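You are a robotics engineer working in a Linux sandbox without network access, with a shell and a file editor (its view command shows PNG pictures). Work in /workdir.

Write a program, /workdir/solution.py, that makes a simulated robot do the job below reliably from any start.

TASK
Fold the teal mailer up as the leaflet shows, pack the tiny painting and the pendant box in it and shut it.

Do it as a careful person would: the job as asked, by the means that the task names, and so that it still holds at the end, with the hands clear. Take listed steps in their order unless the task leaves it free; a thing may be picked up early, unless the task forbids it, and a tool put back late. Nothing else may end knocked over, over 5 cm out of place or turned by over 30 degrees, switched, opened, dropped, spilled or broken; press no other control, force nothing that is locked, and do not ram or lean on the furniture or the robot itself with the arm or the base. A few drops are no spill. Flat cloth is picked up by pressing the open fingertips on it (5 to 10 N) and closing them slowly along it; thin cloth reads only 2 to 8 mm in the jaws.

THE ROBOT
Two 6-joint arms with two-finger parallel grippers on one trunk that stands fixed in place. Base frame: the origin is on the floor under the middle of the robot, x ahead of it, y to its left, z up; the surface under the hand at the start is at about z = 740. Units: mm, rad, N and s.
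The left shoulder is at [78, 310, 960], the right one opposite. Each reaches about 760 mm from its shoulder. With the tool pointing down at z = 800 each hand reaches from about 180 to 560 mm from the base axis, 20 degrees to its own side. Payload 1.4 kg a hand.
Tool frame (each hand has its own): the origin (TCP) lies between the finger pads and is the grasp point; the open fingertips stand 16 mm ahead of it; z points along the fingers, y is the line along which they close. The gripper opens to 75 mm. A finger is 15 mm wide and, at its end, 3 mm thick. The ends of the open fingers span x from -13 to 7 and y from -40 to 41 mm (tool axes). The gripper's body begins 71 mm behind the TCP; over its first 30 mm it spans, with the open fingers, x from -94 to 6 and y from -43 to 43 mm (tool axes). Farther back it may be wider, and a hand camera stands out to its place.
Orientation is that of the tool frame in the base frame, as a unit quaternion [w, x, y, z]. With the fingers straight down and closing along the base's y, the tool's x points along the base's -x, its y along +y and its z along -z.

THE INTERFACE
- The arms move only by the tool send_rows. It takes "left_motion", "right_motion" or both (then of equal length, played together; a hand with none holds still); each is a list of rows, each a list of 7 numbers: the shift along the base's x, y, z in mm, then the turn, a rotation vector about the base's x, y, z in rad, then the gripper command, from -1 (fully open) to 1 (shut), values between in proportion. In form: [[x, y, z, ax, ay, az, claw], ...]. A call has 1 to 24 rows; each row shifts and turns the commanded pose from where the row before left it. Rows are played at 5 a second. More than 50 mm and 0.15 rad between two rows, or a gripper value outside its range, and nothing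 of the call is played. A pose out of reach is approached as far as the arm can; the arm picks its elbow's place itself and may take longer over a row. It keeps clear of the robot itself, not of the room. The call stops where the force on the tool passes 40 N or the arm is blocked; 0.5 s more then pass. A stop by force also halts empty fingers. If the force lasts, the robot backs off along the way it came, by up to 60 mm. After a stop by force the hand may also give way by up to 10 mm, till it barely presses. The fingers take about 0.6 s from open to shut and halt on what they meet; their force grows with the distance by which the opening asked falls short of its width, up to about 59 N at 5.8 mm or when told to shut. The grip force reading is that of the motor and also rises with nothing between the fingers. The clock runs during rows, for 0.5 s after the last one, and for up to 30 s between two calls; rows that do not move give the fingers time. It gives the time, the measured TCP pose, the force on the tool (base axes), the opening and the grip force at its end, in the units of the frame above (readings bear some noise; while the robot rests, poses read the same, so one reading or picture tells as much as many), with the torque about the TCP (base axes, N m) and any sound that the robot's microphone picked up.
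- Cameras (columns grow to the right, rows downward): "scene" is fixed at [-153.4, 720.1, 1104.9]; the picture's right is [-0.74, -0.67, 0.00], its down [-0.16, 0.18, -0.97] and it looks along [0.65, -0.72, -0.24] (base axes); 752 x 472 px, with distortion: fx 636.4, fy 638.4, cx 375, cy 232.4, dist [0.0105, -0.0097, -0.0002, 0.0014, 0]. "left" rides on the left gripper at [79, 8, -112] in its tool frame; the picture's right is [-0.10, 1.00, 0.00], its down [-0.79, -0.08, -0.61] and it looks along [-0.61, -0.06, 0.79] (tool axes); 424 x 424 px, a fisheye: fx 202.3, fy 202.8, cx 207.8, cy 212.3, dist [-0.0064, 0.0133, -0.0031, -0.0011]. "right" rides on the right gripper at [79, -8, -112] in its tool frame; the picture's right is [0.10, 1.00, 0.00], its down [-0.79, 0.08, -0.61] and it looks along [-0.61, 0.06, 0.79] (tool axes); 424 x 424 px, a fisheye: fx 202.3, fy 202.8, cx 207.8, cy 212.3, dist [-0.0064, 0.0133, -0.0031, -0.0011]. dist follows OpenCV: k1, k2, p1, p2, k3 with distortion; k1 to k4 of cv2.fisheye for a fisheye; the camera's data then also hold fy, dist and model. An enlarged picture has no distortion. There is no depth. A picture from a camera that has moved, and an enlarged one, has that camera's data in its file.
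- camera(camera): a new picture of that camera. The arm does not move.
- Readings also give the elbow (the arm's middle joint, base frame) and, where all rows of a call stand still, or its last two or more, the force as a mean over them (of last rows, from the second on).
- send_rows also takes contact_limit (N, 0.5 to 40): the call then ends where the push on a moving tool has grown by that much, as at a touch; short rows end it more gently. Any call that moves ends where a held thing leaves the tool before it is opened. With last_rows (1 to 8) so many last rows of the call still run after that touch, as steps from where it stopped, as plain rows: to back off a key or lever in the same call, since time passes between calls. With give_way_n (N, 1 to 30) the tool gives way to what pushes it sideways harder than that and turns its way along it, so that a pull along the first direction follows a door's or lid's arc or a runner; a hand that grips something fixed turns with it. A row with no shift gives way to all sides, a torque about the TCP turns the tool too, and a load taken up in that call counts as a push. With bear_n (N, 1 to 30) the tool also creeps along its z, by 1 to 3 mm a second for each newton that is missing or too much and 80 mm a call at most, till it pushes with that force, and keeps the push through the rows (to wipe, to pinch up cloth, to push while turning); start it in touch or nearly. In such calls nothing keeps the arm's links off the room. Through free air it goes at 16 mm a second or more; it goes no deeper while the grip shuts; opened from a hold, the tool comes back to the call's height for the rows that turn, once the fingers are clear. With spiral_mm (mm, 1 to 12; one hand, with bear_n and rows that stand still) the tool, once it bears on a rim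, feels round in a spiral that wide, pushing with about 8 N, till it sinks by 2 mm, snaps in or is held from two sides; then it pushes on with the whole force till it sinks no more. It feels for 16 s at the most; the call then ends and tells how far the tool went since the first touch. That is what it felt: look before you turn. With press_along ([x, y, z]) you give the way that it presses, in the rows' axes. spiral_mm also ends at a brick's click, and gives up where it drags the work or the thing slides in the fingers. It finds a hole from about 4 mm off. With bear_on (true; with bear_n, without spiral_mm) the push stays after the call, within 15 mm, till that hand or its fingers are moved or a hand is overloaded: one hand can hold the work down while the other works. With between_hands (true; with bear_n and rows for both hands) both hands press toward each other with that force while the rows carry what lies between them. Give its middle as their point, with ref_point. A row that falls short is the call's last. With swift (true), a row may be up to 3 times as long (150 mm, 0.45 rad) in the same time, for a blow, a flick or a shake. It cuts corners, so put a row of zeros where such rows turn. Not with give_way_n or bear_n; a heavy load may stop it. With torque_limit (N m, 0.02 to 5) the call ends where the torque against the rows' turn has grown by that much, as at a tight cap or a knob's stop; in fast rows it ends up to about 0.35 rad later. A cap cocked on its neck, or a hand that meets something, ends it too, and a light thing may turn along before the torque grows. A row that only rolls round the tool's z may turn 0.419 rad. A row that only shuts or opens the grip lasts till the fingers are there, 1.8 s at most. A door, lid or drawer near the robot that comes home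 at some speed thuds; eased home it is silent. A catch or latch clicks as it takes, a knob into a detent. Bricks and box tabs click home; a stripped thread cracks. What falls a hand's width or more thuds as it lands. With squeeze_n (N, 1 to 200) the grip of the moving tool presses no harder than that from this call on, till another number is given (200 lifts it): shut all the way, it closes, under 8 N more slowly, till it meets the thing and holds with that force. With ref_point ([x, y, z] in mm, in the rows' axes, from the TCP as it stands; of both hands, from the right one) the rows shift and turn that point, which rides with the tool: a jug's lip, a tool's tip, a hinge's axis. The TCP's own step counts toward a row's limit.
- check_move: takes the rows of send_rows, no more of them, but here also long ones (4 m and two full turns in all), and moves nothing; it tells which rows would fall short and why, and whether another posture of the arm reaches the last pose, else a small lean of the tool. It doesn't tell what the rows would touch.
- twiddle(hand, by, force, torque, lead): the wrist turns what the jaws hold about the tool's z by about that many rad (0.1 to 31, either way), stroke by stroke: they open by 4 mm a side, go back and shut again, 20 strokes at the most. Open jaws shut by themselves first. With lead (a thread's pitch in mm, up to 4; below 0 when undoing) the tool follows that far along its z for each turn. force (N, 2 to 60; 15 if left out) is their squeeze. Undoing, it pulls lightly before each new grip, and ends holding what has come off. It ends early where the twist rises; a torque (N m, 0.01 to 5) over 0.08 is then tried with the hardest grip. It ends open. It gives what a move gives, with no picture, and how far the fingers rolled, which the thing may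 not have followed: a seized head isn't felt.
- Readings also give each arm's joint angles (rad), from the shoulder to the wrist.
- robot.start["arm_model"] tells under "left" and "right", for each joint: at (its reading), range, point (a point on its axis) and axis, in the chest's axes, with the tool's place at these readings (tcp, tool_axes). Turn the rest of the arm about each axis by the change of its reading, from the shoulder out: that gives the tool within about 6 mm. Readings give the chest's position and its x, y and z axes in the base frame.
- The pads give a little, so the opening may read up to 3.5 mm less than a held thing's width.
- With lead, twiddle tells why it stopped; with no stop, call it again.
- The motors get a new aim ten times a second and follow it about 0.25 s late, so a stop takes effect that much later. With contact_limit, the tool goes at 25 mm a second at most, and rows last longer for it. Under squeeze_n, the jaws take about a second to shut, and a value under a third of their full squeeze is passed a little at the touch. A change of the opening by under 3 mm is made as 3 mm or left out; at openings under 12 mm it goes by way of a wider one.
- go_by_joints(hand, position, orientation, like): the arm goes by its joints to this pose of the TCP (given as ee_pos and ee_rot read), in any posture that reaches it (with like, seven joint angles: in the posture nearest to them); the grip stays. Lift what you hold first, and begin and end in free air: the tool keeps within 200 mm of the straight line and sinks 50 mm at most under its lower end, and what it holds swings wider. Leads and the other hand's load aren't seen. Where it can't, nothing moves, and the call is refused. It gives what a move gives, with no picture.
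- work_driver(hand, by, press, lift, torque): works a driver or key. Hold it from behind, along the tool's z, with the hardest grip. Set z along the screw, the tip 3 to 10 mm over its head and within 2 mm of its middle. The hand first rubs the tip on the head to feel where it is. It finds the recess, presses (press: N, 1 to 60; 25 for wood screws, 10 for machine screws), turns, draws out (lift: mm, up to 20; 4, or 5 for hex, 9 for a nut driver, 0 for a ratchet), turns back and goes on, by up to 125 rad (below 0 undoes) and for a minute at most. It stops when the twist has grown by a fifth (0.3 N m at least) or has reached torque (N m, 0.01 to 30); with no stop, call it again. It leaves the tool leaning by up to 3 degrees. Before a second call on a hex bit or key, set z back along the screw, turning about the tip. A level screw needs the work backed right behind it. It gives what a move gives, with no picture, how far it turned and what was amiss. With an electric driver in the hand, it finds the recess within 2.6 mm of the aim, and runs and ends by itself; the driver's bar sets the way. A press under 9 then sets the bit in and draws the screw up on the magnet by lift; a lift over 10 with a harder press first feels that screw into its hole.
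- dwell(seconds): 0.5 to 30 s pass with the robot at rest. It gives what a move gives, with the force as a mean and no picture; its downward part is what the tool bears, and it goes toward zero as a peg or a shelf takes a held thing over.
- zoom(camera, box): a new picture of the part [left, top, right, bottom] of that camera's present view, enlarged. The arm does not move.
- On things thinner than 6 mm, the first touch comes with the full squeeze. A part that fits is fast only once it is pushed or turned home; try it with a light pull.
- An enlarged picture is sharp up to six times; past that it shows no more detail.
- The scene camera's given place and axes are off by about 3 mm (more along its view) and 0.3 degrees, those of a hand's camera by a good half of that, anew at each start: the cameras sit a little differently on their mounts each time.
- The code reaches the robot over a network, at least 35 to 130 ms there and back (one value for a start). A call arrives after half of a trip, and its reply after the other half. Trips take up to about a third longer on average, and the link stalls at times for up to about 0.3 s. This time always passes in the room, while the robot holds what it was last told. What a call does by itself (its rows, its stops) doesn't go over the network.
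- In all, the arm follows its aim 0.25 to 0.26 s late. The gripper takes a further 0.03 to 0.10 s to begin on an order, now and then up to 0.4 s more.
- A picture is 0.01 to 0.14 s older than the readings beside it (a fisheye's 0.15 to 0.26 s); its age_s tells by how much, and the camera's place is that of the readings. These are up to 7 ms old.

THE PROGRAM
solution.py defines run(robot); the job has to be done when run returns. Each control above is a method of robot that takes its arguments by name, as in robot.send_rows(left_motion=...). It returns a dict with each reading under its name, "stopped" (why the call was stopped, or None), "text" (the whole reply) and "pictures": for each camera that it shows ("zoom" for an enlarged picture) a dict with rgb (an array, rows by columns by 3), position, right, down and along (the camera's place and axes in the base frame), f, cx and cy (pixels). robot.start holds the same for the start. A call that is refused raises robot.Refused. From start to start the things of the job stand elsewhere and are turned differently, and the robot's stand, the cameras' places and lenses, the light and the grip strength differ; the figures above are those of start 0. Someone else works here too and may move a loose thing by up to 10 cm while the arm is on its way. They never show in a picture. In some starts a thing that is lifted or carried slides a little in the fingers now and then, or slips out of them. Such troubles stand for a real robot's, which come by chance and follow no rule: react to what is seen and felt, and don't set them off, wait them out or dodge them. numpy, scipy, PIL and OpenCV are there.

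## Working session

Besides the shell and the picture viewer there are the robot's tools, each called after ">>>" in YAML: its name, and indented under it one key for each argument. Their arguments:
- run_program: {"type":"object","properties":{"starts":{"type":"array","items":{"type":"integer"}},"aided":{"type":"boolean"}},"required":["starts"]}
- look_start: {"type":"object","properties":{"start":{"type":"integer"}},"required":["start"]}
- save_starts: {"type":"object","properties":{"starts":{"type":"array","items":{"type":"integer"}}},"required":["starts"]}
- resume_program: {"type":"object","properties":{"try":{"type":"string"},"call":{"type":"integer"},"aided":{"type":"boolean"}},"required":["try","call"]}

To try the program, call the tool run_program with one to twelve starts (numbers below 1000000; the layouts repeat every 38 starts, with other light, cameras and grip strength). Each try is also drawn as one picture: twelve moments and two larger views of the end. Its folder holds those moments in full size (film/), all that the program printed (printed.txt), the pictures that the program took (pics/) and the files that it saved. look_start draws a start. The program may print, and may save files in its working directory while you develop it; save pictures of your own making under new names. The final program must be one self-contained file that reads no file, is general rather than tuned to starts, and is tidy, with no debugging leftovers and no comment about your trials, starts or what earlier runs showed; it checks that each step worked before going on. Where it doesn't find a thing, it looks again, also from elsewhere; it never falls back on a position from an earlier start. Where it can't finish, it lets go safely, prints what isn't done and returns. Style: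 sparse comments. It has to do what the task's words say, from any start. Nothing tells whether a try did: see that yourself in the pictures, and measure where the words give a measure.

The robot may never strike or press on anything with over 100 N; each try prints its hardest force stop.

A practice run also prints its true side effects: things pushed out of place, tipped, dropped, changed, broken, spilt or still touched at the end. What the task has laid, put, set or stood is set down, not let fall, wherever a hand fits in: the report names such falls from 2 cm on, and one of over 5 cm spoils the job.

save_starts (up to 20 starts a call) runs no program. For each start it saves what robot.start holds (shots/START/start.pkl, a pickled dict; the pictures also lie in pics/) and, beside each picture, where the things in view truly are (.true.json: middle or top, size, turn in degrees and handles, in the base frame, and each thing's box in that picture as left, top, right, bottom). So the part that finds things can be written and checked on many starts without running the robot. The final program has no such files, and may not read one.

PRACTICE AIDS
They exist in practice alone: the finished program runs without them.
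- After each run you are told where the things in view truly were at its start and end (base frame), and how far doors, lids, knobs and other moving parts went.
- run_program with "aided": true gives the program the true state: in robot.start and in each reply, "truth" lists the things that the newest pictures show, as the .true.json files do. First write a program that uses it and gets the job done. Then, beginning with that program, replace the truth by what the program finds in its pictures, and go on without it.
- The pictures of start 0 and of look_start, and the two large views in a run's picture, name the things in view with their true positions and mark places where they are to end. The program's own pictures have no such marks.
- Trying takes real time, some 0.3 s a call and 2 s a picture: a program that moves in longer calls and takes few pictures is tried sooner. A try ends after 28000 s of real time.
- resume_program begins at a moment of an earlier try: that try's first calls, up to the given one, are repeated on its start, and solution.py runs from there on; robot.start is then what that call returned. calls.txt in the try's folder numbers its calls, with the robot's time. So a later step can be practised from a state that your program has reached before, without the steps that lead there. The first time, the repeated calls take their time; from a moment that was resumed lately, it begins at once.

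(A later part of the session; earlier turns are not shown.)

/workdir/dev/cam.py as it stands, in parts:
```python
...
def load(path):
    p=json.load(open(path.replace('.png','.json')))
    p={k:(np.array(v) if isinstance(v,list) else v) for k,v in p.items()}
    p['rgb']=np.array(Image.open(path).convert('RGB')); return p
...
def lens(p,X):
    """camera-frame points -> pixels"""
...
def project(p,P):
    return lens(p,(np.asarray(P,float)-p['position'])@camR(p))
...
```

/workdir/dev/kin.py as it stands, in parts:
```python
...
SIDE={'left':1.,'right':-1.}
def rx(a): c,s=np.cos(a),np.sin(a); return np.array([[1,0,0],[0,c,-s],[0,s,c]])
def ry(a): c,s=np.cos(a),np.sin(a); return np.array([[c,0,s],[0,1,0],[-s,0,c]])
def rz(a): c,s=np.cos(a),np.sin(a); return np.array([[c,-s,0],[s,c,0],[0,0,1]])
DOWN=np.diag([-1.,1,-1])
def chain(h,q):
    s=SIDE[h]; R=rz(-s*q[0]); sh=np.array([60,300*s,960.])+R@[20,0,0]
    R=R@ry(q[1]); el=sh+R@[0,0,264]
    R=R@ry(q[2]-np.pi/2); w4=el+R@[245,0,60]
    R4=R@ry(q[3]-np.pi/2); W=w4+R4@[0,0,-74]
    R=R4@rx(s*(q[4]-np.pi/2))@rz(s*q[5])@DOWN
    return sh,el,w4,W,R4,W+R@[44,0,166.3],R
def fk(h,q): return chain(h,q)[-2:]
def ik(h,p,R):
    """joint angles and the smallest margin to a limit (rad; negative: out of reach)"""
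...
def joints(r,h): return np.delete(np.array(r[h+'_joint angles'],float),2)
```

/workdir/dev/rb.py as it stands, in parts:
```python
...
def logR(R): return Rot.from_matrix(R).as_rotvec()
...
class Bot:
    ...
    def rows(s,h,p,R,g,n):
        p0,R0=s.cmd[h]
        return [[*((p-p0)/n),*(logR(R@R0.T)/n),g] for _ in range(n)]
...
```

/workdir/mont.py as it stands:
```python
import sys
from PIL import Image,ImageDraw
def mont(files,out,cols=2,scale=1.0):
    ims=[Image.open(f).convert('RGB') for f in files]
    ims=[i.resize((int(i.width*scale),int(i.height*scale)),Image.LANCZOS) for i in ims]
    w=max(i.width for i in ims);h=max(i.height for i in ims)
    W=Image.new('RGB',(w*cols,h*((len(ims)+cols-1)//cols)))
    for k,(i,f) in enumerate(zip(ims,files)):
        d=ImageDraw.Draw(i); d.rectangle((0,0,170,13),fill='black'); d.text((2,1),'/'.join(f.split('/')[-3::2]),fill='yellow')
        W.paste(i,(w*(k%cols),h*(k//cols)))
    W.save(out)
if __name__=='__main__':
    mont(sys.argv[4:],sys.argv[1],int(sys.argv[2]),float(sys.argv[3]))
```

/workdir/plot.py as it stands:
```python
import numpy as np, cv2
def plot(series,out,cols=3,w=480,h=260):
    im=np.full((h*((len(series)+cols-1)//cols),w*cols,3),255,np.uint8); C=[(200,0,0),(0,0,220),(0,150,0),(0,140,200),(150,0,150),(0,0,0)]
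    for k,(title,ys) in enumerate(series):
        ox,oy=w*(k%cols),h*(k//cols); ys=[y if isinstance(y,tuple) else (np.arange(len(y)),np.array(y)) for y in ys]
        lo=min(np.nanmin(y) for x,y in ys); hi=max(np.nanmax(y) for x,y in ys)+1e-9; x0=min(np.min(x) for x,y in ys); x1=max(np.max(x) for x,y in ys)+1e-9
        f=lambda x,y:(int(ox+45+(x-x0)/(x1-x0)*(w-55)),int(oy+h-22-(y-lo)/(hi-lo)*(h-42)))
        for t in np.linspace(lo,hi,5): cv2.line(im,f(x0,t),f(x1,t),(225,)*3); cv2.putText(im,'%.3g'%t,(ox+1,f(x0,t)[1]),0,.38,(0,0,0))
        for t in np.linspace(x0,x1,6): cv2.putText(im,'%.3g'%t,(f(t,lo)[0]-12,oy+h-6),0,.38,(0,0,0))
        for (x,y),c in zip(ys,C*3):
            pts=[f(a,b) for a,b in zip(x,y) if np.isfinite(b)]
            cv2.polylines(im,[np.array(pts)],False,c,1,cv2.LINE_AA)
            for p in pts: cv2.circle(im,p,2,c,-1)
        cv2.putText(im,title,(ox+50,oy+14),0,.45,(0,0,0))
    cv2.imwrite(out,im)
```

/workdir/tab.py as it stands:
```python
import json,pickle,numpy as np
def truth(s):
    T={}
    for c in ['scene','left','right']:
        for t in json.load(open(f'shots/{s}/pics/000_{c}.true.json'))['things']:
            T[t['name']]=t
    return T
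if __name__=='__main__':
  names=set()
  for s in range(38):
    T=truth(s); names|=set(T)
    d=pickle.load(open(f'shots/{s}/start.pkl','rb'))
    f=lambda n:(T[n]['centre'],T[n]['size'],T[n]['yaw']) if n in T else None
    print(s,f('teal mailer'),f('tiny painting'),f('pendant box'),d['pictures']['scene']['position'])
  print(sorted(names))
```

View /workdir/v/a.png

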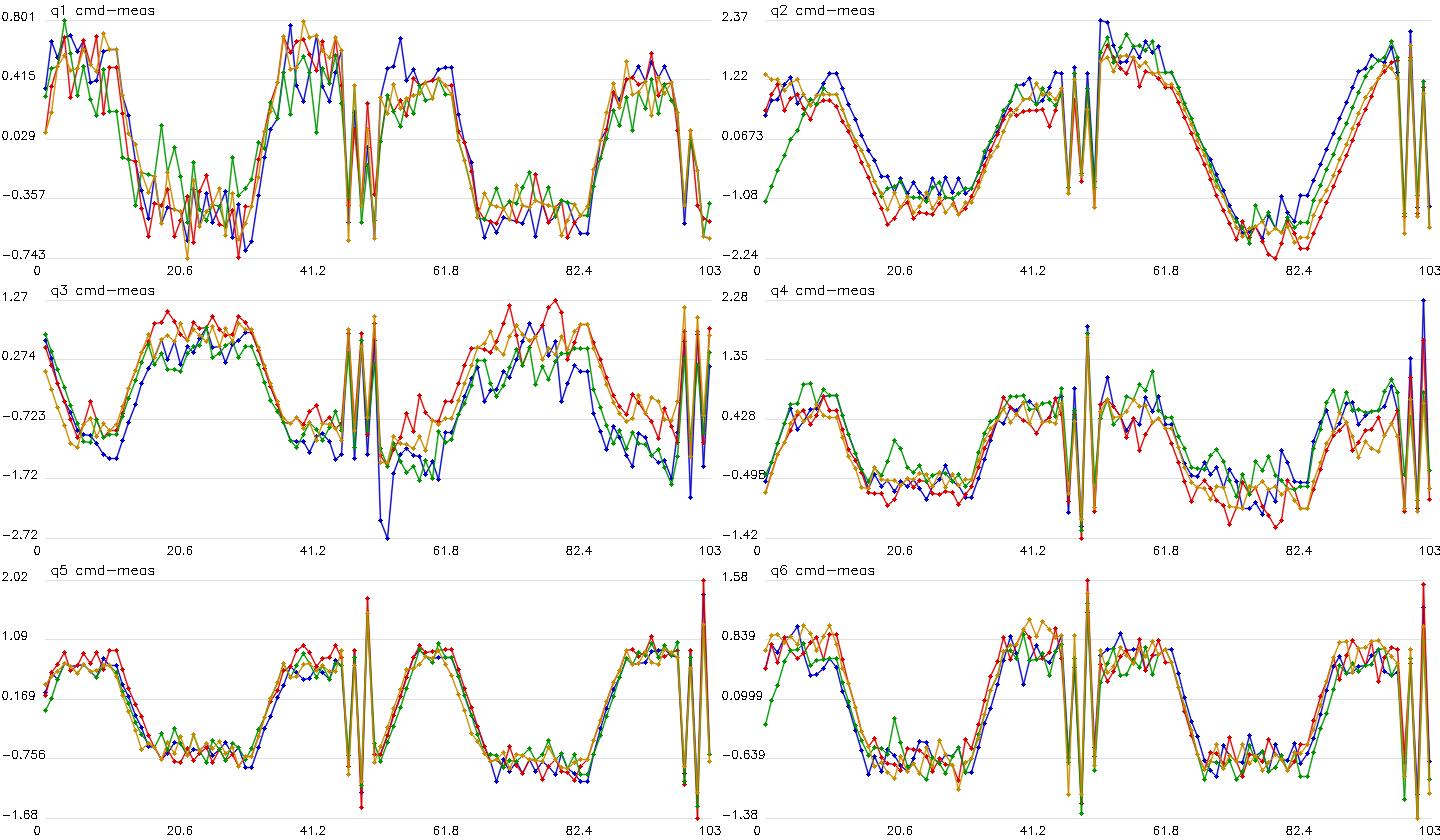

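```bash
cd /workdir
cat > t.py <<'E'
import sys,glob; sys.path.insert(0,'dev')
from rb import *; import kin
np.set_printoptions(precision=2)
def jac(h,q):
    p,R=kin.fk(h,q); J=np.zeros((6,6))
    for i in range(6):
        d=np.zeros(6); d[i]=1e-5; p2,R2=kin.fk(h,q+d); J[:3,i]=(p2-p)/1e-2; J[3:,i]=logR(R2@R.T)/1e-5
    return J
for f in sorted(glob.glob('runs/010*/log.pkl')):
  log=pickle.load(open(f,'rb'))
  for h in('left','right'):
    E=[];T=[]
    for Q,r in log[:46]+log[54:98]:
        q=kin.joints(r,h); E.append(Q[h]-q); T.append(jac(h,q).T@np.r_[r[h+'_wrist_force'],r[h+'_moment']])
    E=np.array(E);T=np.array(T)
    print(h,np.array([np.polyfit(E[:,j],T[:,j],1) for j in range(6)]).T.tolist().__repr__()[:0],np.array([np.polyfit(E[:,j],T[:,j],1) for j in range(6)]).T, np.array([np.corrcoef(E[:,j],T[:,j])[0,1] for j in range(6)]))
E
python3 t.py
```

```text
left  [[  4.64   9.66 -49.43  50.71  -0.03  -4.49]
 [ -0.04   0.    -0.32   0.04   0.03  -0.01]] [ 0.16  0.66 -0.89  0.85 -0.   -0.85]
right  [[  6.91   8.21 -54.29  48.02  -0.62  -4.32]
 [ -0.     0.12   0.12   0.21   0.02  -0.01]] [ 0.2   0.54 -0.88  0.84 -0.07 -0.77]
left  [[ 13.07   9.7  -51.95  47.33  -1.39  -4.42]
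 [ -0.01   0.09  -0.3   -0.12   0.01  -0.01]] [ 0.34  0.64 -0.86  0.81 -0.17 -0.82]
right  [[  6.47  10.26 -55.3   51.15   0.21  -4.89]
 [ -0.03   0.08  -0.04   0.12   0.02  -0.  ]] [ 0.18  0.64 -0.88  0.8   0.02 -0.85]
```

```bash
cd /workdir; cat > dev/motion.py <<'E'
import numpy as np, pickle, sys
from scipy.spatial.transform import Rotation as Rot
import kin
from kin import fk, ik, SIDE, DOWN
from cam import *
np.set_printoptions(precision=1,suppress=True,linewidth=170)
HANDS=('left','right')
def rv(v): return Rot.from_rotvec(np.asarray(v,float)).as_matrix()
def Rz(d): return kin.rz(np.radians(d))
def Ry(d): return kin.ry(np.radians(d))
def Rx(d): return kin.rx(np.radians(d))
def logR(R): return Rot.from_matrix(R).as_rotvec()
def q2R(q): return Rot.from_quat([q[1],q[2],q[3],q[0]]).as_matrix()
def unit(v): v=np.asarray(v,float); return v/np.linalg.norm(v)
LOG=None
def log(*a):
    global LOG
    if LOG is None: LOG=open('log.txt','w')
    print(*a,file=LOG,flush=True)
def jac(h,q):
    p,R=fk(h,q); J=np.zeros((6,6))
    for i in range(6):
        d=np.zeros(6); d[i]=1e-5; p2,R2=fk(h,q+d); J[:3,i]=(p2-p)/1e-5; J[3:,i]=logR(R2@R.T)/1e-5
    return J
KP=np.array([80,80,80,10,10,10.])
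def band(h,q):
    sh,el,w4,W,R4,p,R=kin.chain(h,q); reach=np.hypot(*(W-sh)[:2])
    return np.radians([0.45,np.clip(1.05+(reach-265)*0.0031,0.7,1.8),0.85,0.6,0.75,0.68])
class Arm:
    def __init__(s,h,r):
        s.h=h; s.off=np.zeros(6); s.q=kin.joints(r,h); s.sent=(np.array(r[h+'_ee_pos'],float),q2R(r[h+'_ee_rot']))
        s.way=np.zeros(6); s.bias=np.radians([0,-0.1,-0.3,0,0,0]); s.aim=s.q.copy(); s.width=r[h+'_gripper_width']; s.force=np.zeros(3); s.w=s.width
    def pose(s): return fk(s.h,s.q+s.off)
    def goal(s): return fk(s.h,s.aim+s.off)
    def command(s,aim,force):
        d=aim-s.aim; s.way=np.clip(s.way+d/np.radians(0.12),-1,1); s.aim=aim
        q=aim+s.bias+s.way*band(s.h,aim)
        if np.any(force): q=q+jac(s.h,aim)[:3].T@force/1000/KP
        return q
    def row(s,q,width):
        p,R=fk(s.h,q); p0,R0=s.sent; s.sent=(p,R); s.qc=q
        return [*(p-p0),*logR(R@R0.T),np.clip(1-2*width/75,-1,1)]
class Bot:
    def __init__(s,robot):
        s.robot=robot; s.r=robot.start; s.arm={h:Arm(h,s.r) for h in HANDS}; s.calls=0; s.trace=[]
    def take(s,r):
        s.r=r; s.calls+=1
        for h,a in s.arm.items(): a.q=kin.joints(r,h); a.width=r[h+'_gripper_width']
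    def send(s,rows,**kw):
        n=len(next(iter(rows.values()))); out={h:[] for h in rows}
        for i in range(n):
            k=int(max(max(np.linalg.norm(R[i][:3])/49,np.linalg.norm(R[i][3:6])/0.148) for R in rows.values()))+1
            for h,R in rows.items(): out[h]+=[[float(x/k) for x in R[i][:6]]+[float(R[i][6])]]*k
        n=len(next(iter(out.values())))
        for i in range(0,n,24):
            s.take(s.robot.send_rows(**{h+'_motion':R[i:i+24] for h,R in out.items()},**kw))
            if s.r['stopped']:
                log('STOP',s.r['stopped'])
                for h in rows:
                    a=s.arm[h]; a.sent=fk(h,a.q); a.aim=a.q.copy(); a.way[:]=0
                return False
        return True
    def play(s,paths,**kw):
        """paths: hand -> list of (p, R, width, force), one a row"""
        n=max(len(P) for P in paths.values()); rows={}
        for h,P in paths.items():
            a=s.arm[h]; rows[h]=[]
            for p,R,w,F in list(P)+[P[-1]]*(n-len(P)):
                q,m=ik(h,p,R)
                if m<0: log('OUT OF REACH',h,p,np.degrees(q),m)
                a.force=np.asarray(F,float); a.w=w; rows[h].append(a.row(a.command(q-a.off,a.force),w))
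        return s.send(rows,**kw)
    def line(s,h,p=None,R=None,w=None,F=None,step=25,turn=0.1,n=1,start=None):
        a=s.arm[h]; p0,R0,w0,F0=start or (*a.goal(),a.w,a.force)
        p=p0 if p is None else np.asarray(p,float); R=R0 if R is None else R; w=w0 if w is None else w; F=np.zeros(3) if F is None else np.asarray(F,float)
        r=logR(R@R0.T); n=int(max(n,np.ceil(np.linalg.norm(p-p0)/step),np.ceil(np.linalg.norm(r)/turn)))
        return [(p0+(p-p0)*t,rv(r*t)@R0,w0+(w-w0)*t,F0+(F-F0)*t) for t in np.arange(1,n+1)/n]
    def move(s,h,p=None,R=None,w=None,F=None,step=25,turn=0.1,n=1,**kw):
        return s.play({h:s.line(h,p,R,w,F,step,turn,n)},**kw)
    def settle(s,h,tol=1.0,tries=4):
        a=s.arm[h]
        for _ in range(tries):
            e=a.aim-a.q; J=jac(h,a.q); d=J@e
            if np.linalg.norm(d[:3])<tol and np.linalg.norm(d[3:])<0.015: break
            act=np.abs(e)*np.maximum(np.linalg.norm(J[:3],axis=0),80)>tol/2
            B=band(h,a.aim); q=a.qc.copy()
            same=np.sign(e)==np.sign(a.way)
            q=np.where(act,np.where(same,a.qc+0.8*e,a.aim+a.bias+np.sign(e)*B*0.9),a.qc); a.way=np.where(act,np.sign(e),a.way)
            s.send({h:[a.row(q,a.w)]})
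    def show(s,h,tag='',frame=None):
        a=s.arm[h]; p,R=a.pose(); g,Rg=a.goal()
        log(s.calls,tag,h[0],'p',p if frame is None else frame(p,R),'err',p-g,'rot',np.degrees(logR(R@Rg.T)),'F',np.array(s.r[h+'_wrist_force']),'w',a.width)
    def pic(s,cam):
        r=s.robot.camera(camera=cam); s.calls+=1; s.seen=r; return r['pictures'][cam]
    def zoom_at(s,P,size,cam='scene'):
        p=s.robot.start['pictures'][cam] if 'scene' in s.robot.start['pictures'] else s.pic('scene'); c=project(p,P); d=np.linalg.norm(P-p['position']); w=size/d*p['f']/2
        b=[c[0]-w,c[1]-w*.63,c[0]+w,c[1]+w*.63]; s.calls+=1
        s.seen=s.robot.zoom(camera=cam,box=[int(np.clip(x,0,m)) for x,m in zip(b,(752,472,752,472))]); return s.seen
def angles(r):
    return {t['name'][12:]:t['now'] for t in r.get('truth',[]) if 'now' in t}
def mailer(r):
    for t in r.get('truth',[]):
        if t['name']=='teal mailer': return t['centre'],t['yaw'],t['tilt']
E
cat > solution.py <<'E'
import sys; sys.path.insert(0,'/workdir/dev')
from motion import *
def run(robot):
    b=Bot(robot)
    b.arm['right'].off=np.radians([0.53,-0.13,0.38,-0.44,1.56,-2.19]); b.arm['left'].off=np.radians([0.02,0.46,-0.53,1.17,1.21,-1.81])
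    c,yaw,_=mailer(robot.start); B=Rz(yaw); c=np.array([c[0],c[1],740.])
    W=lambda u,v,z: c+B@[u,v,z]
    def look(tag):
        r=b.zoom_at(W(100,0,30),400); log(tag,mailer(r),{k:v for k,v in angles(r).items() if abs(v)>0.5})
    h='left'; R=Rx(-30)@DOWN
    b.move(h,W(-40,0,150),R,w=0); b.show(h)
    b.move(h,W(-40,0,30)); b.show(h); b.settle(h); b.show(h)
    b.move(h,W(-40,0,17),n=3); b.show(h)
    b.move(h,F=[0,0,-15],n=3); b.show(h)
    h='right'
    B0=Rz(yaw+90); tip=np.array([0,-37.5,16])
    fr=lambda p,R: B.T@(p+R@tip-c)
    def go(u,z,tilt,F=(0,0,0),**kw):
        R=B0@Rx(tilt)@DOWN; b.move(h,W(u,0,z)-R@tip,R,75,B@np.array(F,float),**kw); b.show(h,(u,z),fr)
    go(225,120,15); go(225,15,15); b.settle(h); b.show(h,'',fr)
    go(225,0,15,(0,0,-1),n=4); go(212,0,15,(0,0,-1),n=4); go(211,0,15,(-4,0,0),n=3); look('push')
    for a in (3,6,10,20,30,45):
        t=np.radians(a); go(88+122*np.cos(t),122*np.sin(t),15+a/3,(-4*np.cos(t),0,-4*np.sin(t)),n=3); look(a)
    go(260,100,30); look('free')
E
```

```text
(no output)
```

>>> run_program:
  starts: [5]
  aided: true

```text
start 5: the program ran to its end; ended at 33 s after 32 calls; force stops 0; side effects: post box is still touched; picture: runs/011_start5/film.png
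truly, at the start (base frame, mm): teal mailer middle [424.0, -20.0, 741.0], turned -95.0 degrees; tiny painting middle [520.0, 312.0, 748.0], turned -130.0 degrees; teal mailer inside top [428.0, -20.0, 743.0], turned -95.0 degrees; pendant box middle [666.0, -204.0, 749.0], turned -121.0 degrees; teal mailer right inner wall middle [408.0, -202.0, 741.0], turned to 0.0 degrees (shut 90.0, open 0.0); teal mailer right wall top middle [411.0, -170.0, 741.0], turned to 0.0 degrees (shut 90.0, open 0.0); teal mailer left inner wall middle [440.0, 162.0, 741.0], turned to 0.0 degrees (shut 90.0, open 0.0); teal mailer right front ear middle [333.0, -121.0, 741.0], turned to -0.0 degrees (shut 90.0, open 0.0); teal mailer right outer wall middle [414.0, -137.0, 741.0], turned to -0.0 degrees (shut 90.0, open 0.0); teal mailer left wall top middle [437.0, 130.0, 741.0], turned to 0.0 degrees (shut 90.0, open 0.0); teal mailer left front ear middle [352.0, 96.0, 741.0], turned to -0.0 degrees (shut 90.0, open 0.0)
truly, at the end (base frame, mm): teal mailer middle [424.0, -20.0, 741.0], turned -95.0 degrees; tiny painting middle [520.0, 312.0, 748.0], turned -130.0 degrees; teal mailer inside top [428.0, -20.0, 743.0], turned -95.0 degrees; pendant box middle [666.0, -204.0, 749.0], turned -121.0 degrees; teal mailer left outer wall middle [435.0, 98.0, 742.0], turned to 0.0 degrees (shut 90.0, open 0.0); teal mailer front wall middle [341.0, -13.0, 742.0], turned to 0.0 degrees (shut 90.0, open 0.0); teal mailer back wall middle [507.0, -27.0, 741.0], turned to 0.0 degrees (shut 90.0, open 0.0); teal mailer left front ear middle [352.0, 95.0, 742.0], turned to 0.0 degrees (shut 90.0, open 0.0); teal mailer left back ear middle [515.0, 81.0, 742.0], turned to 0.0 degrees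 (shut 90.0, open 0.0); teal mailer left wall top middle [437.0, 130.0, 742.0], turned to -0.0 degrees (shut 90.0, open 0.0); teal mailer right inner wall middle [408.0, -202.0, 742.0], turned to 0.1 degrees (shut 90.0, open 0.0); teal mailer left inner wall middle [440.0, 162.0, 742.0], turned to -0.0 degrees (shut 90.0, open 0.0); teal mailer right wall top middle [411.0, -170.0, 742.0], turned to -0.2 degrees (shut 90.0, open 0.0); teal mailer right outer wall middle [414.0, -138.0, 742.0], turned to 0.0 degrees (shut 90.0, open 0.0); teal mailer right front ear middle [333.0, -121.0, 742.0], turned to 0.0 degrees (shut 90.0, open 0.0); teal mailer right back ear middle [496.0, -136.0, 742.0], turned to 0.0 degrees (shut 90.0, open 0.0)
truly, parts that move: teal mailer right inner wall turns from 90 (shut) to 0 (open) degrees: 0 at the start, 0 to 4.5 on the way, 0.1 at the end; teal mailer right wall top turns from 90 (shut) to 0 (open) degrees: 0 at the start, -0.2 to 4.9 on the way, -0.2 at the end; teal mailer left inner wall turns from 90 (shut) to 0 (open) degrees: 0 at the start, 0 to 0 on the way, -0 at the end; teal mailer right front ear turns from 90 (shut) to 0 (open) degrees: -0 at the start, -0 to -0 on the way, 0 at the end; teal mailer right outer wall turns from 90 (shut) to 0 (open) degrees: -0 at the start, -0 to 5.8 on the way, 0 at the end; teal mailer left wall top turns from 90 (shut) to 0 (open) degrees: 0 at the start, 0 to 0 on the way, -0 at the end; teal mailer left front ear turns from 90 (shut) to 0 (open) degrees: -0 at the start, -0 to -0 on the way, 0 at the end; teal mailer left outer wall turns from 90 (shut) to 0 (open) degrees: -0 at the start, -0 to -0 on the way, 0 at the end
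```

```bash
cd /workdir; d=$(ls -d runs/* | tail -1); cat $d/log.txt; python3 mont.py v/a.png 3 0.6 $(ls $d/pics/*zoom.png | sed -n '1p;3p;4p;5p;7p;8p')
```

```text
1  l p [426.   19.4 887.1] err [-1.5 -0.4 -2.9] rot [ 0.3  0.  -0.4] F [-3.4  0.7 -0.3] w 0.0
2  l p [421.7  20.6 767.8] err [-5.7  0.7 -2.2] rot [0.7 1.6 0. ] F [ 1.2 -0.7  0.4] w 0.0
6  l p [426.4  18.3 769.6] err [-1.1 -1.5 -0.4] rot [-0.1 -0.2 -0.5] F [-1.7  0.9  1.4] w 0.0
7  l p [424.2  19.1 756.5] err [-3.3 -0.8 -0.5] rot [ 0.1  0.5 -0. ] F [0.4 1.  2.3] w 0.0
8  l p [423.7  20.3 752.7] err [-3.8  0.5 -4.3] rot [ 0.4  0.4 -0.1] F [ 1.6  2.7 19.2] w 0.0
9 (225, 120) r p [224.3   0.8 118.5] err [ 0.6  0.8 -1.6] rot [-0.3  0.4  0.7] F [-2.7 -0.5 -0.2] w 75.1
10 (225, 15) r p [223.7  -7.2  12.5] err [-6.5  1.9 -2.6] rot [-0.1  1.3  0.1] F [-0.8 -0.4  1.1] w 75.1
14  r p [225.5  -1.2  14.8] err [-1.1 -0.4 -0.2] rot [-0.1  0.1 -0.2] F [ 2.7  0.  -0.4] w 75.1
15 (225, 0) r p [226.1  -1.2  -1.4] err [-1.1 -0.8 -1.6] rot [-0.2  0.3  0. ] F [0.9 0.2 4. ] w 75.1
16 (212, 0) r p [215.9  -0.1  -1.1] err [-0.3 -3.3 -1.8] rot [-1.2  0.3 -0. ] F [-3.1 -1.4  0.7] w 75.1
17 (211, 0) r p [209.9   0.8  -1. ] err [ 1.   1.2 -1.3] rot [-0.6 -0.  -0.2] F [-2.7 -3.1  0.6] w 75.1
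push ([424.0, -20.0, 741.0], -95.0, 0) {}
19 (np.float64(209.832803240058), np.float64(6.3849866616391475)) r p [210.3   1.2   7.1] err [ 1.2 -0.4  0.4] rot [-0.6  0.   0. ] F [ 0.  -3.  -1.7] w 75.1
3 ([424.0, -20.0, 741.0], -95.0, 0) {'right inner wall': 0.9, 'right wall top': 1.2, 'right outer wall': 2.4}
21 (np.float64(209.33167123492933), np.float64(12.752472518653724)) r p [209.7   1.4  12.8] err [ 1.4 -0.1 -0.3] rot [-0.7  0.   0. ] F [-0.1 -3.6 -1.1] w 75.1
6 ([424.0, -20.0, 741.0], -95.0, 0) {'right inner wall': 2.4, 'right wall top': 2.7, 'right outer wall': 3.6}
23 (np.float64(208.14654586748938), np.float64(21.185077675365502)) r p [208.    2.   22.3] err [1.9 0.3 0.7] rot [-0.7 -0.2 -0.1] F [ 0.6 -2.6 -0.7] w 75.1
10 ([424.0, -20.0, 741.0], -95.0, 0) {'right inner wall': 4.5, 'right wall top': 4.9, 'right outer wall': 5.8}
25 (np.float64(202.64249973588085), np.float64(41.726457485731586)) r p [193.1   5.4  44.6] err [5.5 8.  3.9] rot [ 2.  -1.   0.4] F [ 1.   0.4 -0.9] w 75.1
20 ([424.0, -20.0, 741.0], -95.0, 0) {}
27 (np.float64(193.65509926170154), np.float64(60.99999999999999)) r p [186.    4.1  60.2] err [ 4.2  6.5 -0. ] rot [ 1.5 -0.6  0.4] F [ 1.   0.6 -0.7] w 75.1
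30 ([424.0, -20.0, 741.0], -95.0, 0) {}
29 (np.float64(174.2670273047588), np.float64(86.26702730475878)) r p [169.    2.3  83.3] err [ 2.3  4.9 -2.9] rot [ 0.3 -0.4  0.5] F [-0.2 -0.1 -1.8] w 75.1
45 ([424.0, -20.0, 741.0], -95.0, 0) {}
31 (260, 100) r p [262.    0.9  98.8] err [ 1.3 -2.1 -1.3] rot [-0.   0.3 -0.8] F [-0.8  0.1 -1.2] w 75.1
free ([424.0, -20.0, 741.0], -95.0, 0) {}
```

View /workdir/v/a.png

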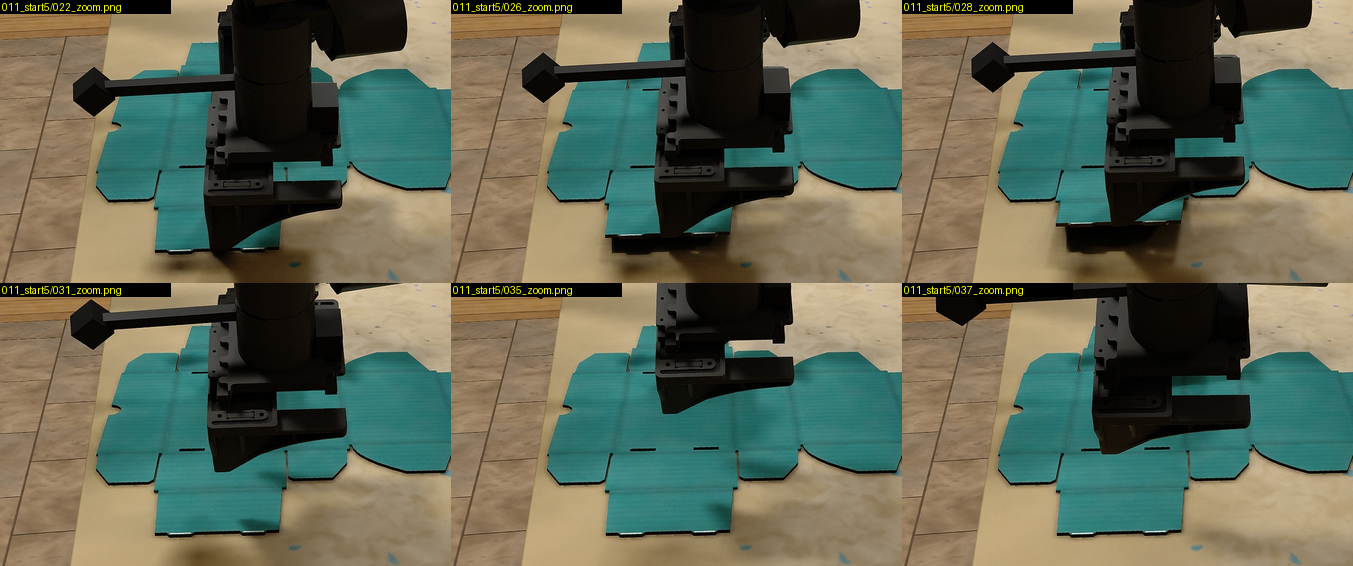

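```bash
cd /workdir; cat > solution.py <<'E'
import sys; sys.path.insert(0,'/workdir/dev')
from motion import *
def run(robot):
    b=Bot(robot)
    b.arm['right'].off=np.radians([0.53,-0.13,0.38,-0.44,1.56,-2.19]); b.arm['left'].off=np.radians([0.02,0.46,-0.53,1.17,1.21,-1.81])
    c,yaw,_=mailer(robot.start); B=Rz(yaw); c=np.array([c[0],c[1],740.])
    W=lambda u,v,z: c+B@[u,v,z]
    def look(tag):
        r=b.zoom_at(W(100,0,50),450); log('   ',tag,mailer(r),{k:v for k,v in angles(r).items() if abs(v)>0.5})
    h='left'; R=Rx(-45)@DOWN
    b.move(h,W(-65,0,150),R,w=0)
    b.move(h,W(-65,0,15),n=8)
    b.move(h,F=[0,0,-12],n=3); b.show(h)
    h='right'
    B0=Rz(yaw+90); tip=np.array([0,-37.5,16])
    fr=lambda p,R: B.T@(p+R@tip-c)
    def go(u,z,tilt,F=(0,0,0),w=75,**kw):
        tip[1]=-w/2
        R=B0@Rx(tilt)@DOWN; b.move(h,W(u,0,z)-R@tip,R,w,B@np.array(F,float),**kw); b.show(h,'%d %d'%(u,z),fr)
    go(222,120,30); go(222,15,30); b.settle(h)
    go(222,1,30,(0,0,-1),n=4); go(211,1,30,(-4,0,-.5),n=5)
    go(210.5,10,35,(-4,0,0),n=4); look('up')
    go(210,12,60,(-4,0,0),n=5); look('tilt')
    go(185,12,60,n=5); look('in')
    go(160,22,60,n=5); look('in')
    pol=lambda r,a:(88+r*np.cos(np.radians(a))+1.5*np.sin(np.radians(a)),1.5+r*np.sin(np.radians(a)))
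    go(135,30,60,n=5,w=75); look('in')
    for a in (60,90,120,150):
        go(*pol(48,a),60 if a<130 else 45,w=75 if a<70 else 20,step=5); look(a)
        if a>70:
            go(*pol(50,20),60,w=20,step=8); look('back'); robot.dwell(seconds=10); look('later')
E
```

```text
(no output)
```

>>> run_program:
  starts: [5]
  aided: true

```text
start 5: the program ran to its end; ended at 78 s after 41 calls; force stops 0; side effects: post box is still touched; picture: runs/012_start5/film.png
truly, at the start (base frame, mm): teal mailer middle [424.0, -20.0, 741.0], turned -95.0 degrees; tiny painting middle [520.0, 312.0, 748.0], turned -130.0 degrees; teal mailer inside top [428.0, -20.0, 743.0], turned -95.0 degrees; pendant box middle [666.0, -204.0, 749.0], turned -121.0 degrees; teal mailer right inner wall middle [408.0, -202.0, 741.0], turned to 0.0 degrees (shut 90.0, open 0.0); teal mailer right wall top middle [411.0, -170.0, 741.0], turned to 0.0 degrees (shut 90.0, open 0.0); teal mailer left inner wall middle [440.0, 162.0, 741.0], turned to 0.0 degrees (shut 90.0, open 0.0); teal mailer right front ear middle [333.0, -121.0, 741.0], turned to -0.0 degrees (shut 90.0, open 0.0); teal mailer right outer wall middle [414.0, -137.0, 741.0], turned to -0.0 degrees (shut 90.0, open 0.0); teal mailer left wall top middle [437.0, 130.0, 741.0], turned to 0.0 degrees (shut 90.0, open 0.0); teal mailer left front ear middle [352.0, 96.0, 741.0], turned to -0.0 degrees (shut 90.0, open 0.0)
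truly, at the end (base frame, mm): teal mailer middle [424.0, -20.0, 741.0], turned -95.0 degrees; tiny painting middle [520.0, 312.0, 748.0], turned -130.0 degrees; teal mailer inside top [428.0, -20.0, 743.0], turned -95.0 degrees; pendant box middle [666.0, -204.0, 749.0], turned -121.0 degrees; teal mailer right wall top middle [411.0, -170.0, 742.0], turned to -0.0 degrees (shut 90.0, open 0.0); teal mailer right outer wall middle [414.0, -137.0, 742.0], turned to 0.0 degrees (shut 90.0, open 0.0); teal mailer right inner wall middle [408.0, -202.0, 742.0], turned to -0.0 degrees (shut 90.0, open 0.0); teal mailer left outer wall middle [435.0, 98.0, 742.0], turned to 0.0 degrees (shut 90.0, open 0.0); teal mailer left wall top middle [438.0, 131.0, 742.0], turned to -0.0 degrees (shut 90.0, open 0.0); teal mailer right back ear middle [496.0, -135.0, 742.0], turned to 0.0 degrees (shut 90.0, open 0.0); teal mailer left back ear middle [516.0, 81.0, 742.0], turned to 0.0 degrees (shut 90.0, open 0.0); teal mailer left front ear middle [352.0, 96.0, 742.0], turned to 0.0 degrees (shut 90.0, open 0.0); teal mailer right front ear middle [333.0, -120.0, 742.0], turned to 0.0 degrees (shut 90.0, open 0.0); teal mailer front wall middle [341.0, -12.0, 742.0], turned to 0.0 degrees (shut 90.0, open 0.0); teal mailer back wall middle [508.0, -27.0, 741.0], turned to 0.0 degrees (shut 90.0, open 0.0); teal mailer left inner wall middle [441.0, 163.0, 742.0], turned to -0.0 degrees (shut 90.0, open 0.0)
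truly, parts that move: teal mailer right inner wall turns from 90 (shut) to 0 (open) degrees: 0 at the start, 0 to 0 on the way, -0 at the end; teal mailer right wall top turns from 90 (shut) to 0 (open) degrees: 0 at the start, 0 to 0 on the way, -0 at the end; teal mailer left inner wall turns from 90 (shut) to 0 (open) degrees: 0 at the start, 0 to 0 on the way, -0 at the end; teal mailer right front ear turns from 90 (shut) to 0 (open) degrees: -0 at the start, -0 to -0 on the way, 0 at the end; teal mailer right outer wall turns from 90 (shut) to 0 (open) degrees: -0 at the start, -0 to -0 on the way, 0 at the end; teal mailer left wall top turns from 90 (shut) to 0 (open) degrees: 0 at the start, 0 to 0 on the way, -0 at the end; teal mailer left front ear turns from 90 (shut) to 0 (open) degrees: -0 at the start, -0 to -0 on the way, 0 at the end; teal mailer left outer wall turns from 90 (shut) to 0 (open) degrees: -0 at the start, -0 to -0 on the way, 0 at the end
```

```bash
cd /workdir; d=$(ls -d runs/* | tail -1); cat $d/log.txt; python3 mont.py v/a.png 3 0.6 $(ls $d/pics/*zoom.png | sed -n '2p;4p;6p;7p;8p;10p;13p;15p')
```

```text
3  l p [426.7  44.  750.6] err [-2.9 -0.8 -4.4] rot [ 0.4  0.5 -0. ] F [-0.8  0.5 13. ] w 0.0
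4 222 120 r p [223.2  -3.1 118.5] err [-3.2 -0.5 -1.8] rot [-0.7  0.7  0.7] F [-3.6  0.5 -0.5] w 75.1
5 222 15 r p [221.2  -5.8  12.9] err [-4.7  1.4 -2.3] rot [-0.2  1.6 -0.2] F [ 0.5 -0.3  0.3] w 75.1
10 222 1 r p [224.9  -1.2  -1.3] err [-1.3 -2.4 -2.5] rot [-0.5  0.3  0. ] F [ 0.3 -0.6  3.2] w 74.9
11 211 1 r p [210.   -2.4  -0.4] err [-2.   1.6 -1.7] rot [-0.7  0.6  0.1] F [-0.1 -4.1  3.9] w 75.1
12 210 10 r p [196.8  -2.5  13.4] err [-1.2 12.4  4.3] rot [2.5 0.2 0.3] F [ 1.3 -0.2 -1.4] w 75.1
    up ([424.0, -19.0, 741.0], -95.0, 0) {}
14 210 12 r p [203.9   0.4  12. ] err [1.5 5.8 0. ] rot [0.3 0.8 0. ] F [-1.9  1.1  1.2] w 75.1
    tilt ([424.0, -19.0, 741.0], -95.0, 0) {}
16 185 12 r p [181.9  -0.5  14.5] err [-0.3  2.4  2.5] rot [1.1 0.  0.4] F [ 2.1 -1.8 -1.4] w 75.1
    in ([424.0, -19.0, 741.0], -95.0, 0) {}
18 160 22 r p [156.3  -1.4  25.3] err [-1.1  2.9  3.4] rot [ 1.3 -0.   0.3] F [ 1.  -1.  -1.4] w 75.1
    in ([424.0, -19.0, 741.0], -95.0, 0) {}
20 135 30 r p [132.6  -0.6  31.6] err [-0.3  2.2  1.6] rot [0.5 0.2 0.3] F [ 2.8 -0.9 -1.9] w 75.1
    in ([424.0, -20.0, 741.0], -95.0, 0) {}
22 113 43 r p [112.   -1.   44.4] err [-0.8  1.   1.4] rot [0.4 0.1 0.2] F [ 2.5 -1.2 -1.1] w 75.1
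    60 ([424.0, -20.0, 741.0], -95.0, 0) {}
24 89 49 r p [89.3 -2.  49.4] err [-1.8  0.3 -0.2] rot [ 0.3  0.8 -0.1] F [-1.2 -0.2  1.4] w 20.5
    90 ([424.0, -20.0, 741.0], -95.0, 0) {}
26 135 18 r p [136.1   4.7  19.8] err [ 4.4 -1.   1.2] rot [-0.3 -0.4 -0.3] F [-0.4  0.6  0.5] w 20.5
    back ([424.0, -20.0, 741.0], -95.0, 0) {}
    later ([424.0, -20.0, 741.0], -95.0, 0) {}
29 65 43 r p [64.2 -2.7 42.8] err [-2.5  1.3 -0.3] rot [0.  0.1 0.1] F [ 1.9 -0.3 -1.9] w 20.5
    120 ([424.0, -20.0, 741.0], -95.0, 0) {}
31 135 18 r p [135.9   3.   17.6] err [ 2.9 -0.5 -0.9] rot [-0.4 -0.  -0. ] F [-2.3  1.8  1.8] w 20.5
    back ([424.0, -20.0, 741.0], -95.0, 0) {}
    later ([424.0, -20.0, 741.0], -95.0, 0) {}
34 47 25 r p [43.9  2.9 28.2] err [3.1 2.8 2.7] rot [ 0.7 -0.4  0.3] F [ 0.   0.3 -0.9] w 20.5
    150 ([424.0, -20.0, 741.0], -95.0, 0) {}
36 135 18 r p [136.5   3.9  15.8] err [ 3.7 -1.  -2.7] rot [-1.  -0.1 -0.6] F [-1.7  0.8  1. ] w 20.5
    back ([424.0, -20.0, 741.0], -95.0, 0) {}
    later ([424.0, -20.0, 741.0], -95.0, 0) {}
```

View /workdir/v/a.png

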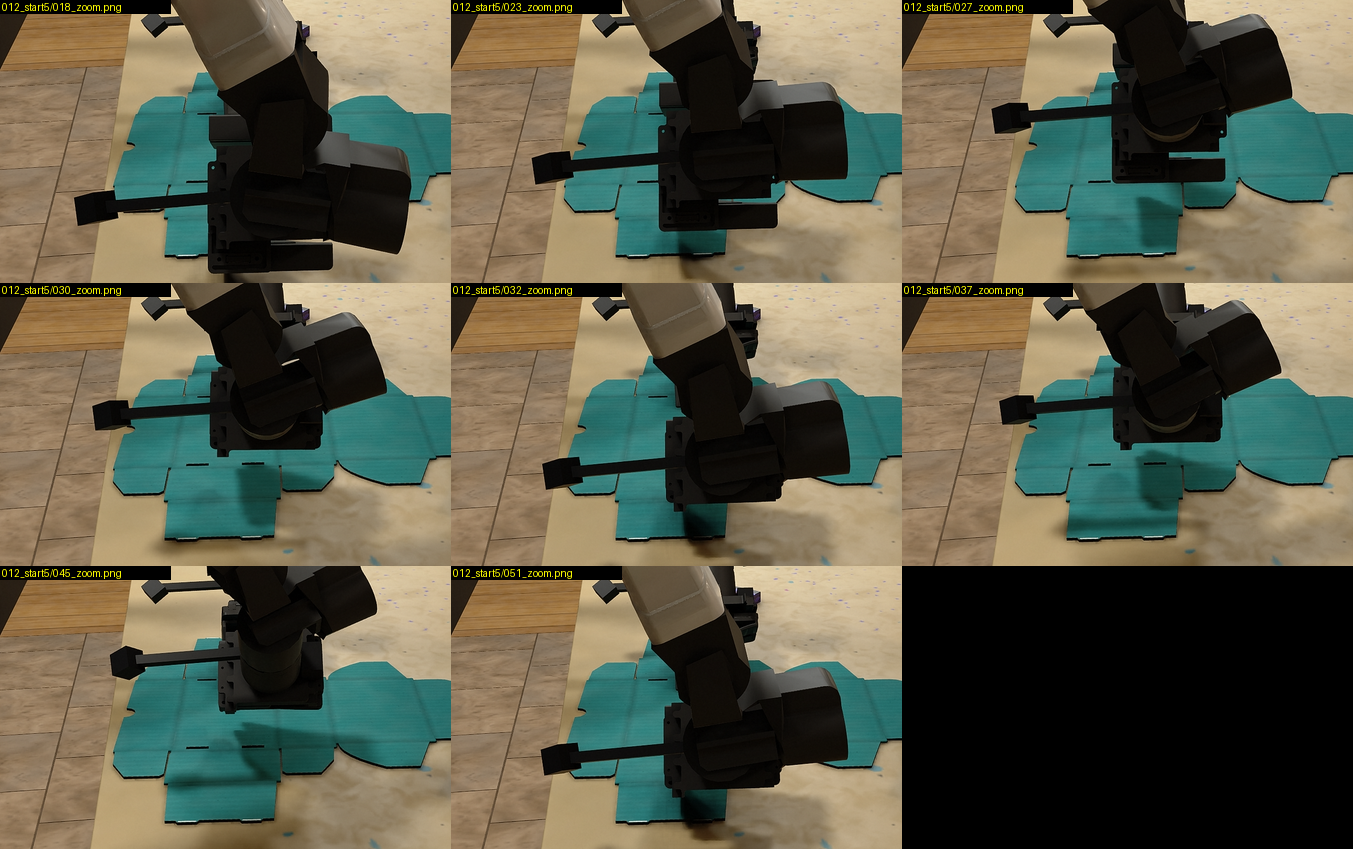

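```bash
cd /workdir; cat >> dev/motion.py <<'E'
def hand_zoom(b,h,P,half=36):
    s=SIDE[h]; Rc=np.array([[-0.10*s,0.995,0],[-0.79,-0.08*s,-0.61],[-0.61,-0.06*s,0.79]]).T
    p=dict(f=202.3,fy=202.8,cx=207.8,cy=212.3,model='fisheye',dist=[0,0,0,0])
    q=lens(p,(np.array(P,float)-[79,8*s,-112])@Rc); b.calls+=1
    b.seen=b.robot.zoom(camera=h,box=[int(q[0]-half),int(q[1]-half),int(q[0]+half),int(q[1]+half)]); return b.seen
E
cat > solution.py <<'E'
import sys; sys.path.insert(0,'/workdir/dev')
from motion import *
def run(robot):
    b=Bot(robot)
    b.arm['right'].off=np.radians([0.53,-0.13,0.38,-0.44,1.56,-2.19]); b.arm['left'].off=np.radians([0.02,0.46,-0.53,1.17,1.21,-1.81])
    c,yaw,_=mailer(robot.start); B=Rz(yaw); c=np.array([c[0],c[1],740.])
    W=lambda u,v,z: c+B@[u,v,z]
    def look(tag):
        r=hand_zoom(b,'right',tip); log('   ',tag,mailer(r),{k:v for k,v in angles(r).items() if abs(v)>0.5})
    h='left'; R=Rx(-45)@DOWN
    b.move(h,W(-65,0,150),R,w=0)
    b.move(h,W(-65,0,15),n=8)
    b.move(h,F=[0,0,-12],n=3); b.show(h)
    h='right'
    B0=Rz(yaw+90); tip=np.array([0,-37.5,16])
    fr=lambda p,R: B.T@(p+R@tip-c)
    def go(u,z,tilt,F=(0,0,0),w=75,**kw):
        tip[1]=-w/2
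        R=B0@Rx(tilt)@DOWN; b.move(h,W(u,0,z)-R@tip,R,w,B@np.array(F,float),**kw); b.show(h,'%d %d'%(u,z),fr)
    go(222,120,10)
    for t in (10,20,45):
        go(222,25,t,n=4)
        go(220,0,t,(0,0,-1),n=6); go(211,0,t,(-4,0,-1),n=5); look('push')
        go(210.5,8,t,(-4,0,0),n=4); look('up')
        go(210,10,t+20,(-4,0,0),n=5); look('tilt')
        go(210,10,60,(-4,0,0),n=5); look('tilt')
E
```

```text
(no output)
```

>>> run_program:
  starts: [5]
  aided: true

```text
start 5: the program ran to its end; ended at 41 s after 34 calls; force stops 0; side effects: post box is still touched; picture: runs/013_start5/film.png
truly, at the start (base frame, mm): teal mailer middle [424.0, -20.0, 741.0], turned -95.0 degrees; tiny painting middle [520.0, 312.0, 748.0], turned -130.0 degrees; teal mailer inside top [428.0, -20.0, 743.0], turned -95.0 degrees; pendant box middle [666.0, -204.0, 749.0], turned -121.0 degrees; teal mailer right inner wall middle [408.0, -202.0, 741.0], turned to 0.0 degrees (shut 90.0, open 0.0); teal mailer right wall top middle [411.0, -170.0, 741.0], turned to 0.0 degrees (shut 90.0, open 0.0); teal mailer left inner wall middle [440.0, 162.0, 741.0], turned to 0.0 degrees (shut 90.0, open 0.0); teal mailer right front ear middle [333.0, -121.0, 741.0], turned to -0.0 degrees (shut 90.0, open 0.0); teal mailer right outer wall middle [414.0, -137.0, 741.0], turned to -0.0 degrees (shut 90.0, open 0.0); teal mailer left wall top middle [437.0, 130.0, 741.0], turned to 0.0 degrees (shut 90.0, open 0.0); teal mailer left front ear middle [352.0, 96.0, 741.0], turned to -0.0 degrees (shut 90.0, open 0.0)
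truly, at the end (base frame, mm): teal mailer middle [424.0, -20.0, 741.0], turned -95.0 degrees; tiny painting middle [520.0, 312.0, 748.0], turned -130.0 degrees; teal mailer inside top [428.0, -20.0, 743.0], turned -95.0 degrees; pendant box middle [666.0, -204.0, 749.0], turned -121.0 degrees; teal mailer right inner wall middle [408.0, -203.0, 742.0], turned to 0.5 degrees (shut 90.0, open 0.0); teal mailer left outer wall middle [435.0, 97.0, 742.0], turned to 0.0 degrees (shut 90.0, open 0.0); teal mailer right wall top middle [411.0, -170.0, 742.0], turned to 0.4 degrees (shut 90.0, open 0.0); teal mailer left wall top middle [437.0, 130.0, 742.0], turned to -0.0 degrees (shut 90.0, open 0.0); teal mailer right outer wall middle [414.0, -138.0, 742.0], turned to 0.2 degrees (shut 90.0, open 0.0); teal mailer left back ear middle [516.0, 81.0, 742.0], turned to 0.0 degrees (shut 90.0, open 0.0); teal mailer left front ear middle [352.0, 95.0, 742.0], turned to 0.0 degrees (shut 90.0, open 0.0); teal mailer front wall middle [341.0, -13.0, 742.0], turned to 0.0 degrees (shut 90.0, open 0.0); teal mailer back wall middle [507.0, -28.0, 741.0], turned to 0.0 degrees (shut 90.0, open 0.0); teal mailer left inner wall middle [440.0, 162.0, 742.0], turned to -0.0 degrees (shut 90.0, open 0.0); teal mailer right front ear middle [333.0, -121.0, 742.0], turned to 0.0 degrees (shut 90.0, open 0.0); teal mailer right back ear middle [496.0, -136.0, 742.0], turned to 0.0 degrees (shut 90.0, open 0.0)
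truly, parts that move: teal mailer right inner wall turns from 90 (shut) to 0 (open) degrees: 0 at the start, 0 to 3.4 on the way, 0.5 at the end; teal mailer right wall top turns from 90 (shut) to 0 (open) degrees: 0 at the start, 0 to 3.6 on the way, 0.4 at the end; teal mailer left inner wall turns from 90 (shut) to 0 (open) degrees: 0 at the start, 0 to 0 on the way, -0 at the end; teal mailer right front ear turns from 90 (shut) to 0 (open) degrees: -0 at the start, -0 to -0 on the way, 0 at the end; teal mailer right outer wall turns from 90 (shut) to 0 (open) degrees: -0 at the start, -0 to 6.2 on the way, 0.2 at the end; teal mailer left wall top turns from 90 (shut) to 0 (open) degrees: 0 at the start, 0 to 0 on the way, -0 at the end; teal mailer left front ear turns from 90 (shut) to 0 (open) degrees: -0 at the start, -0 to -0 on the way, 0 at the end; teal mailer left outer wall turns from 90 (shut) to 0 (open) degrees: -0 at the start, -0 to -0 on the way, 0 at the end
```

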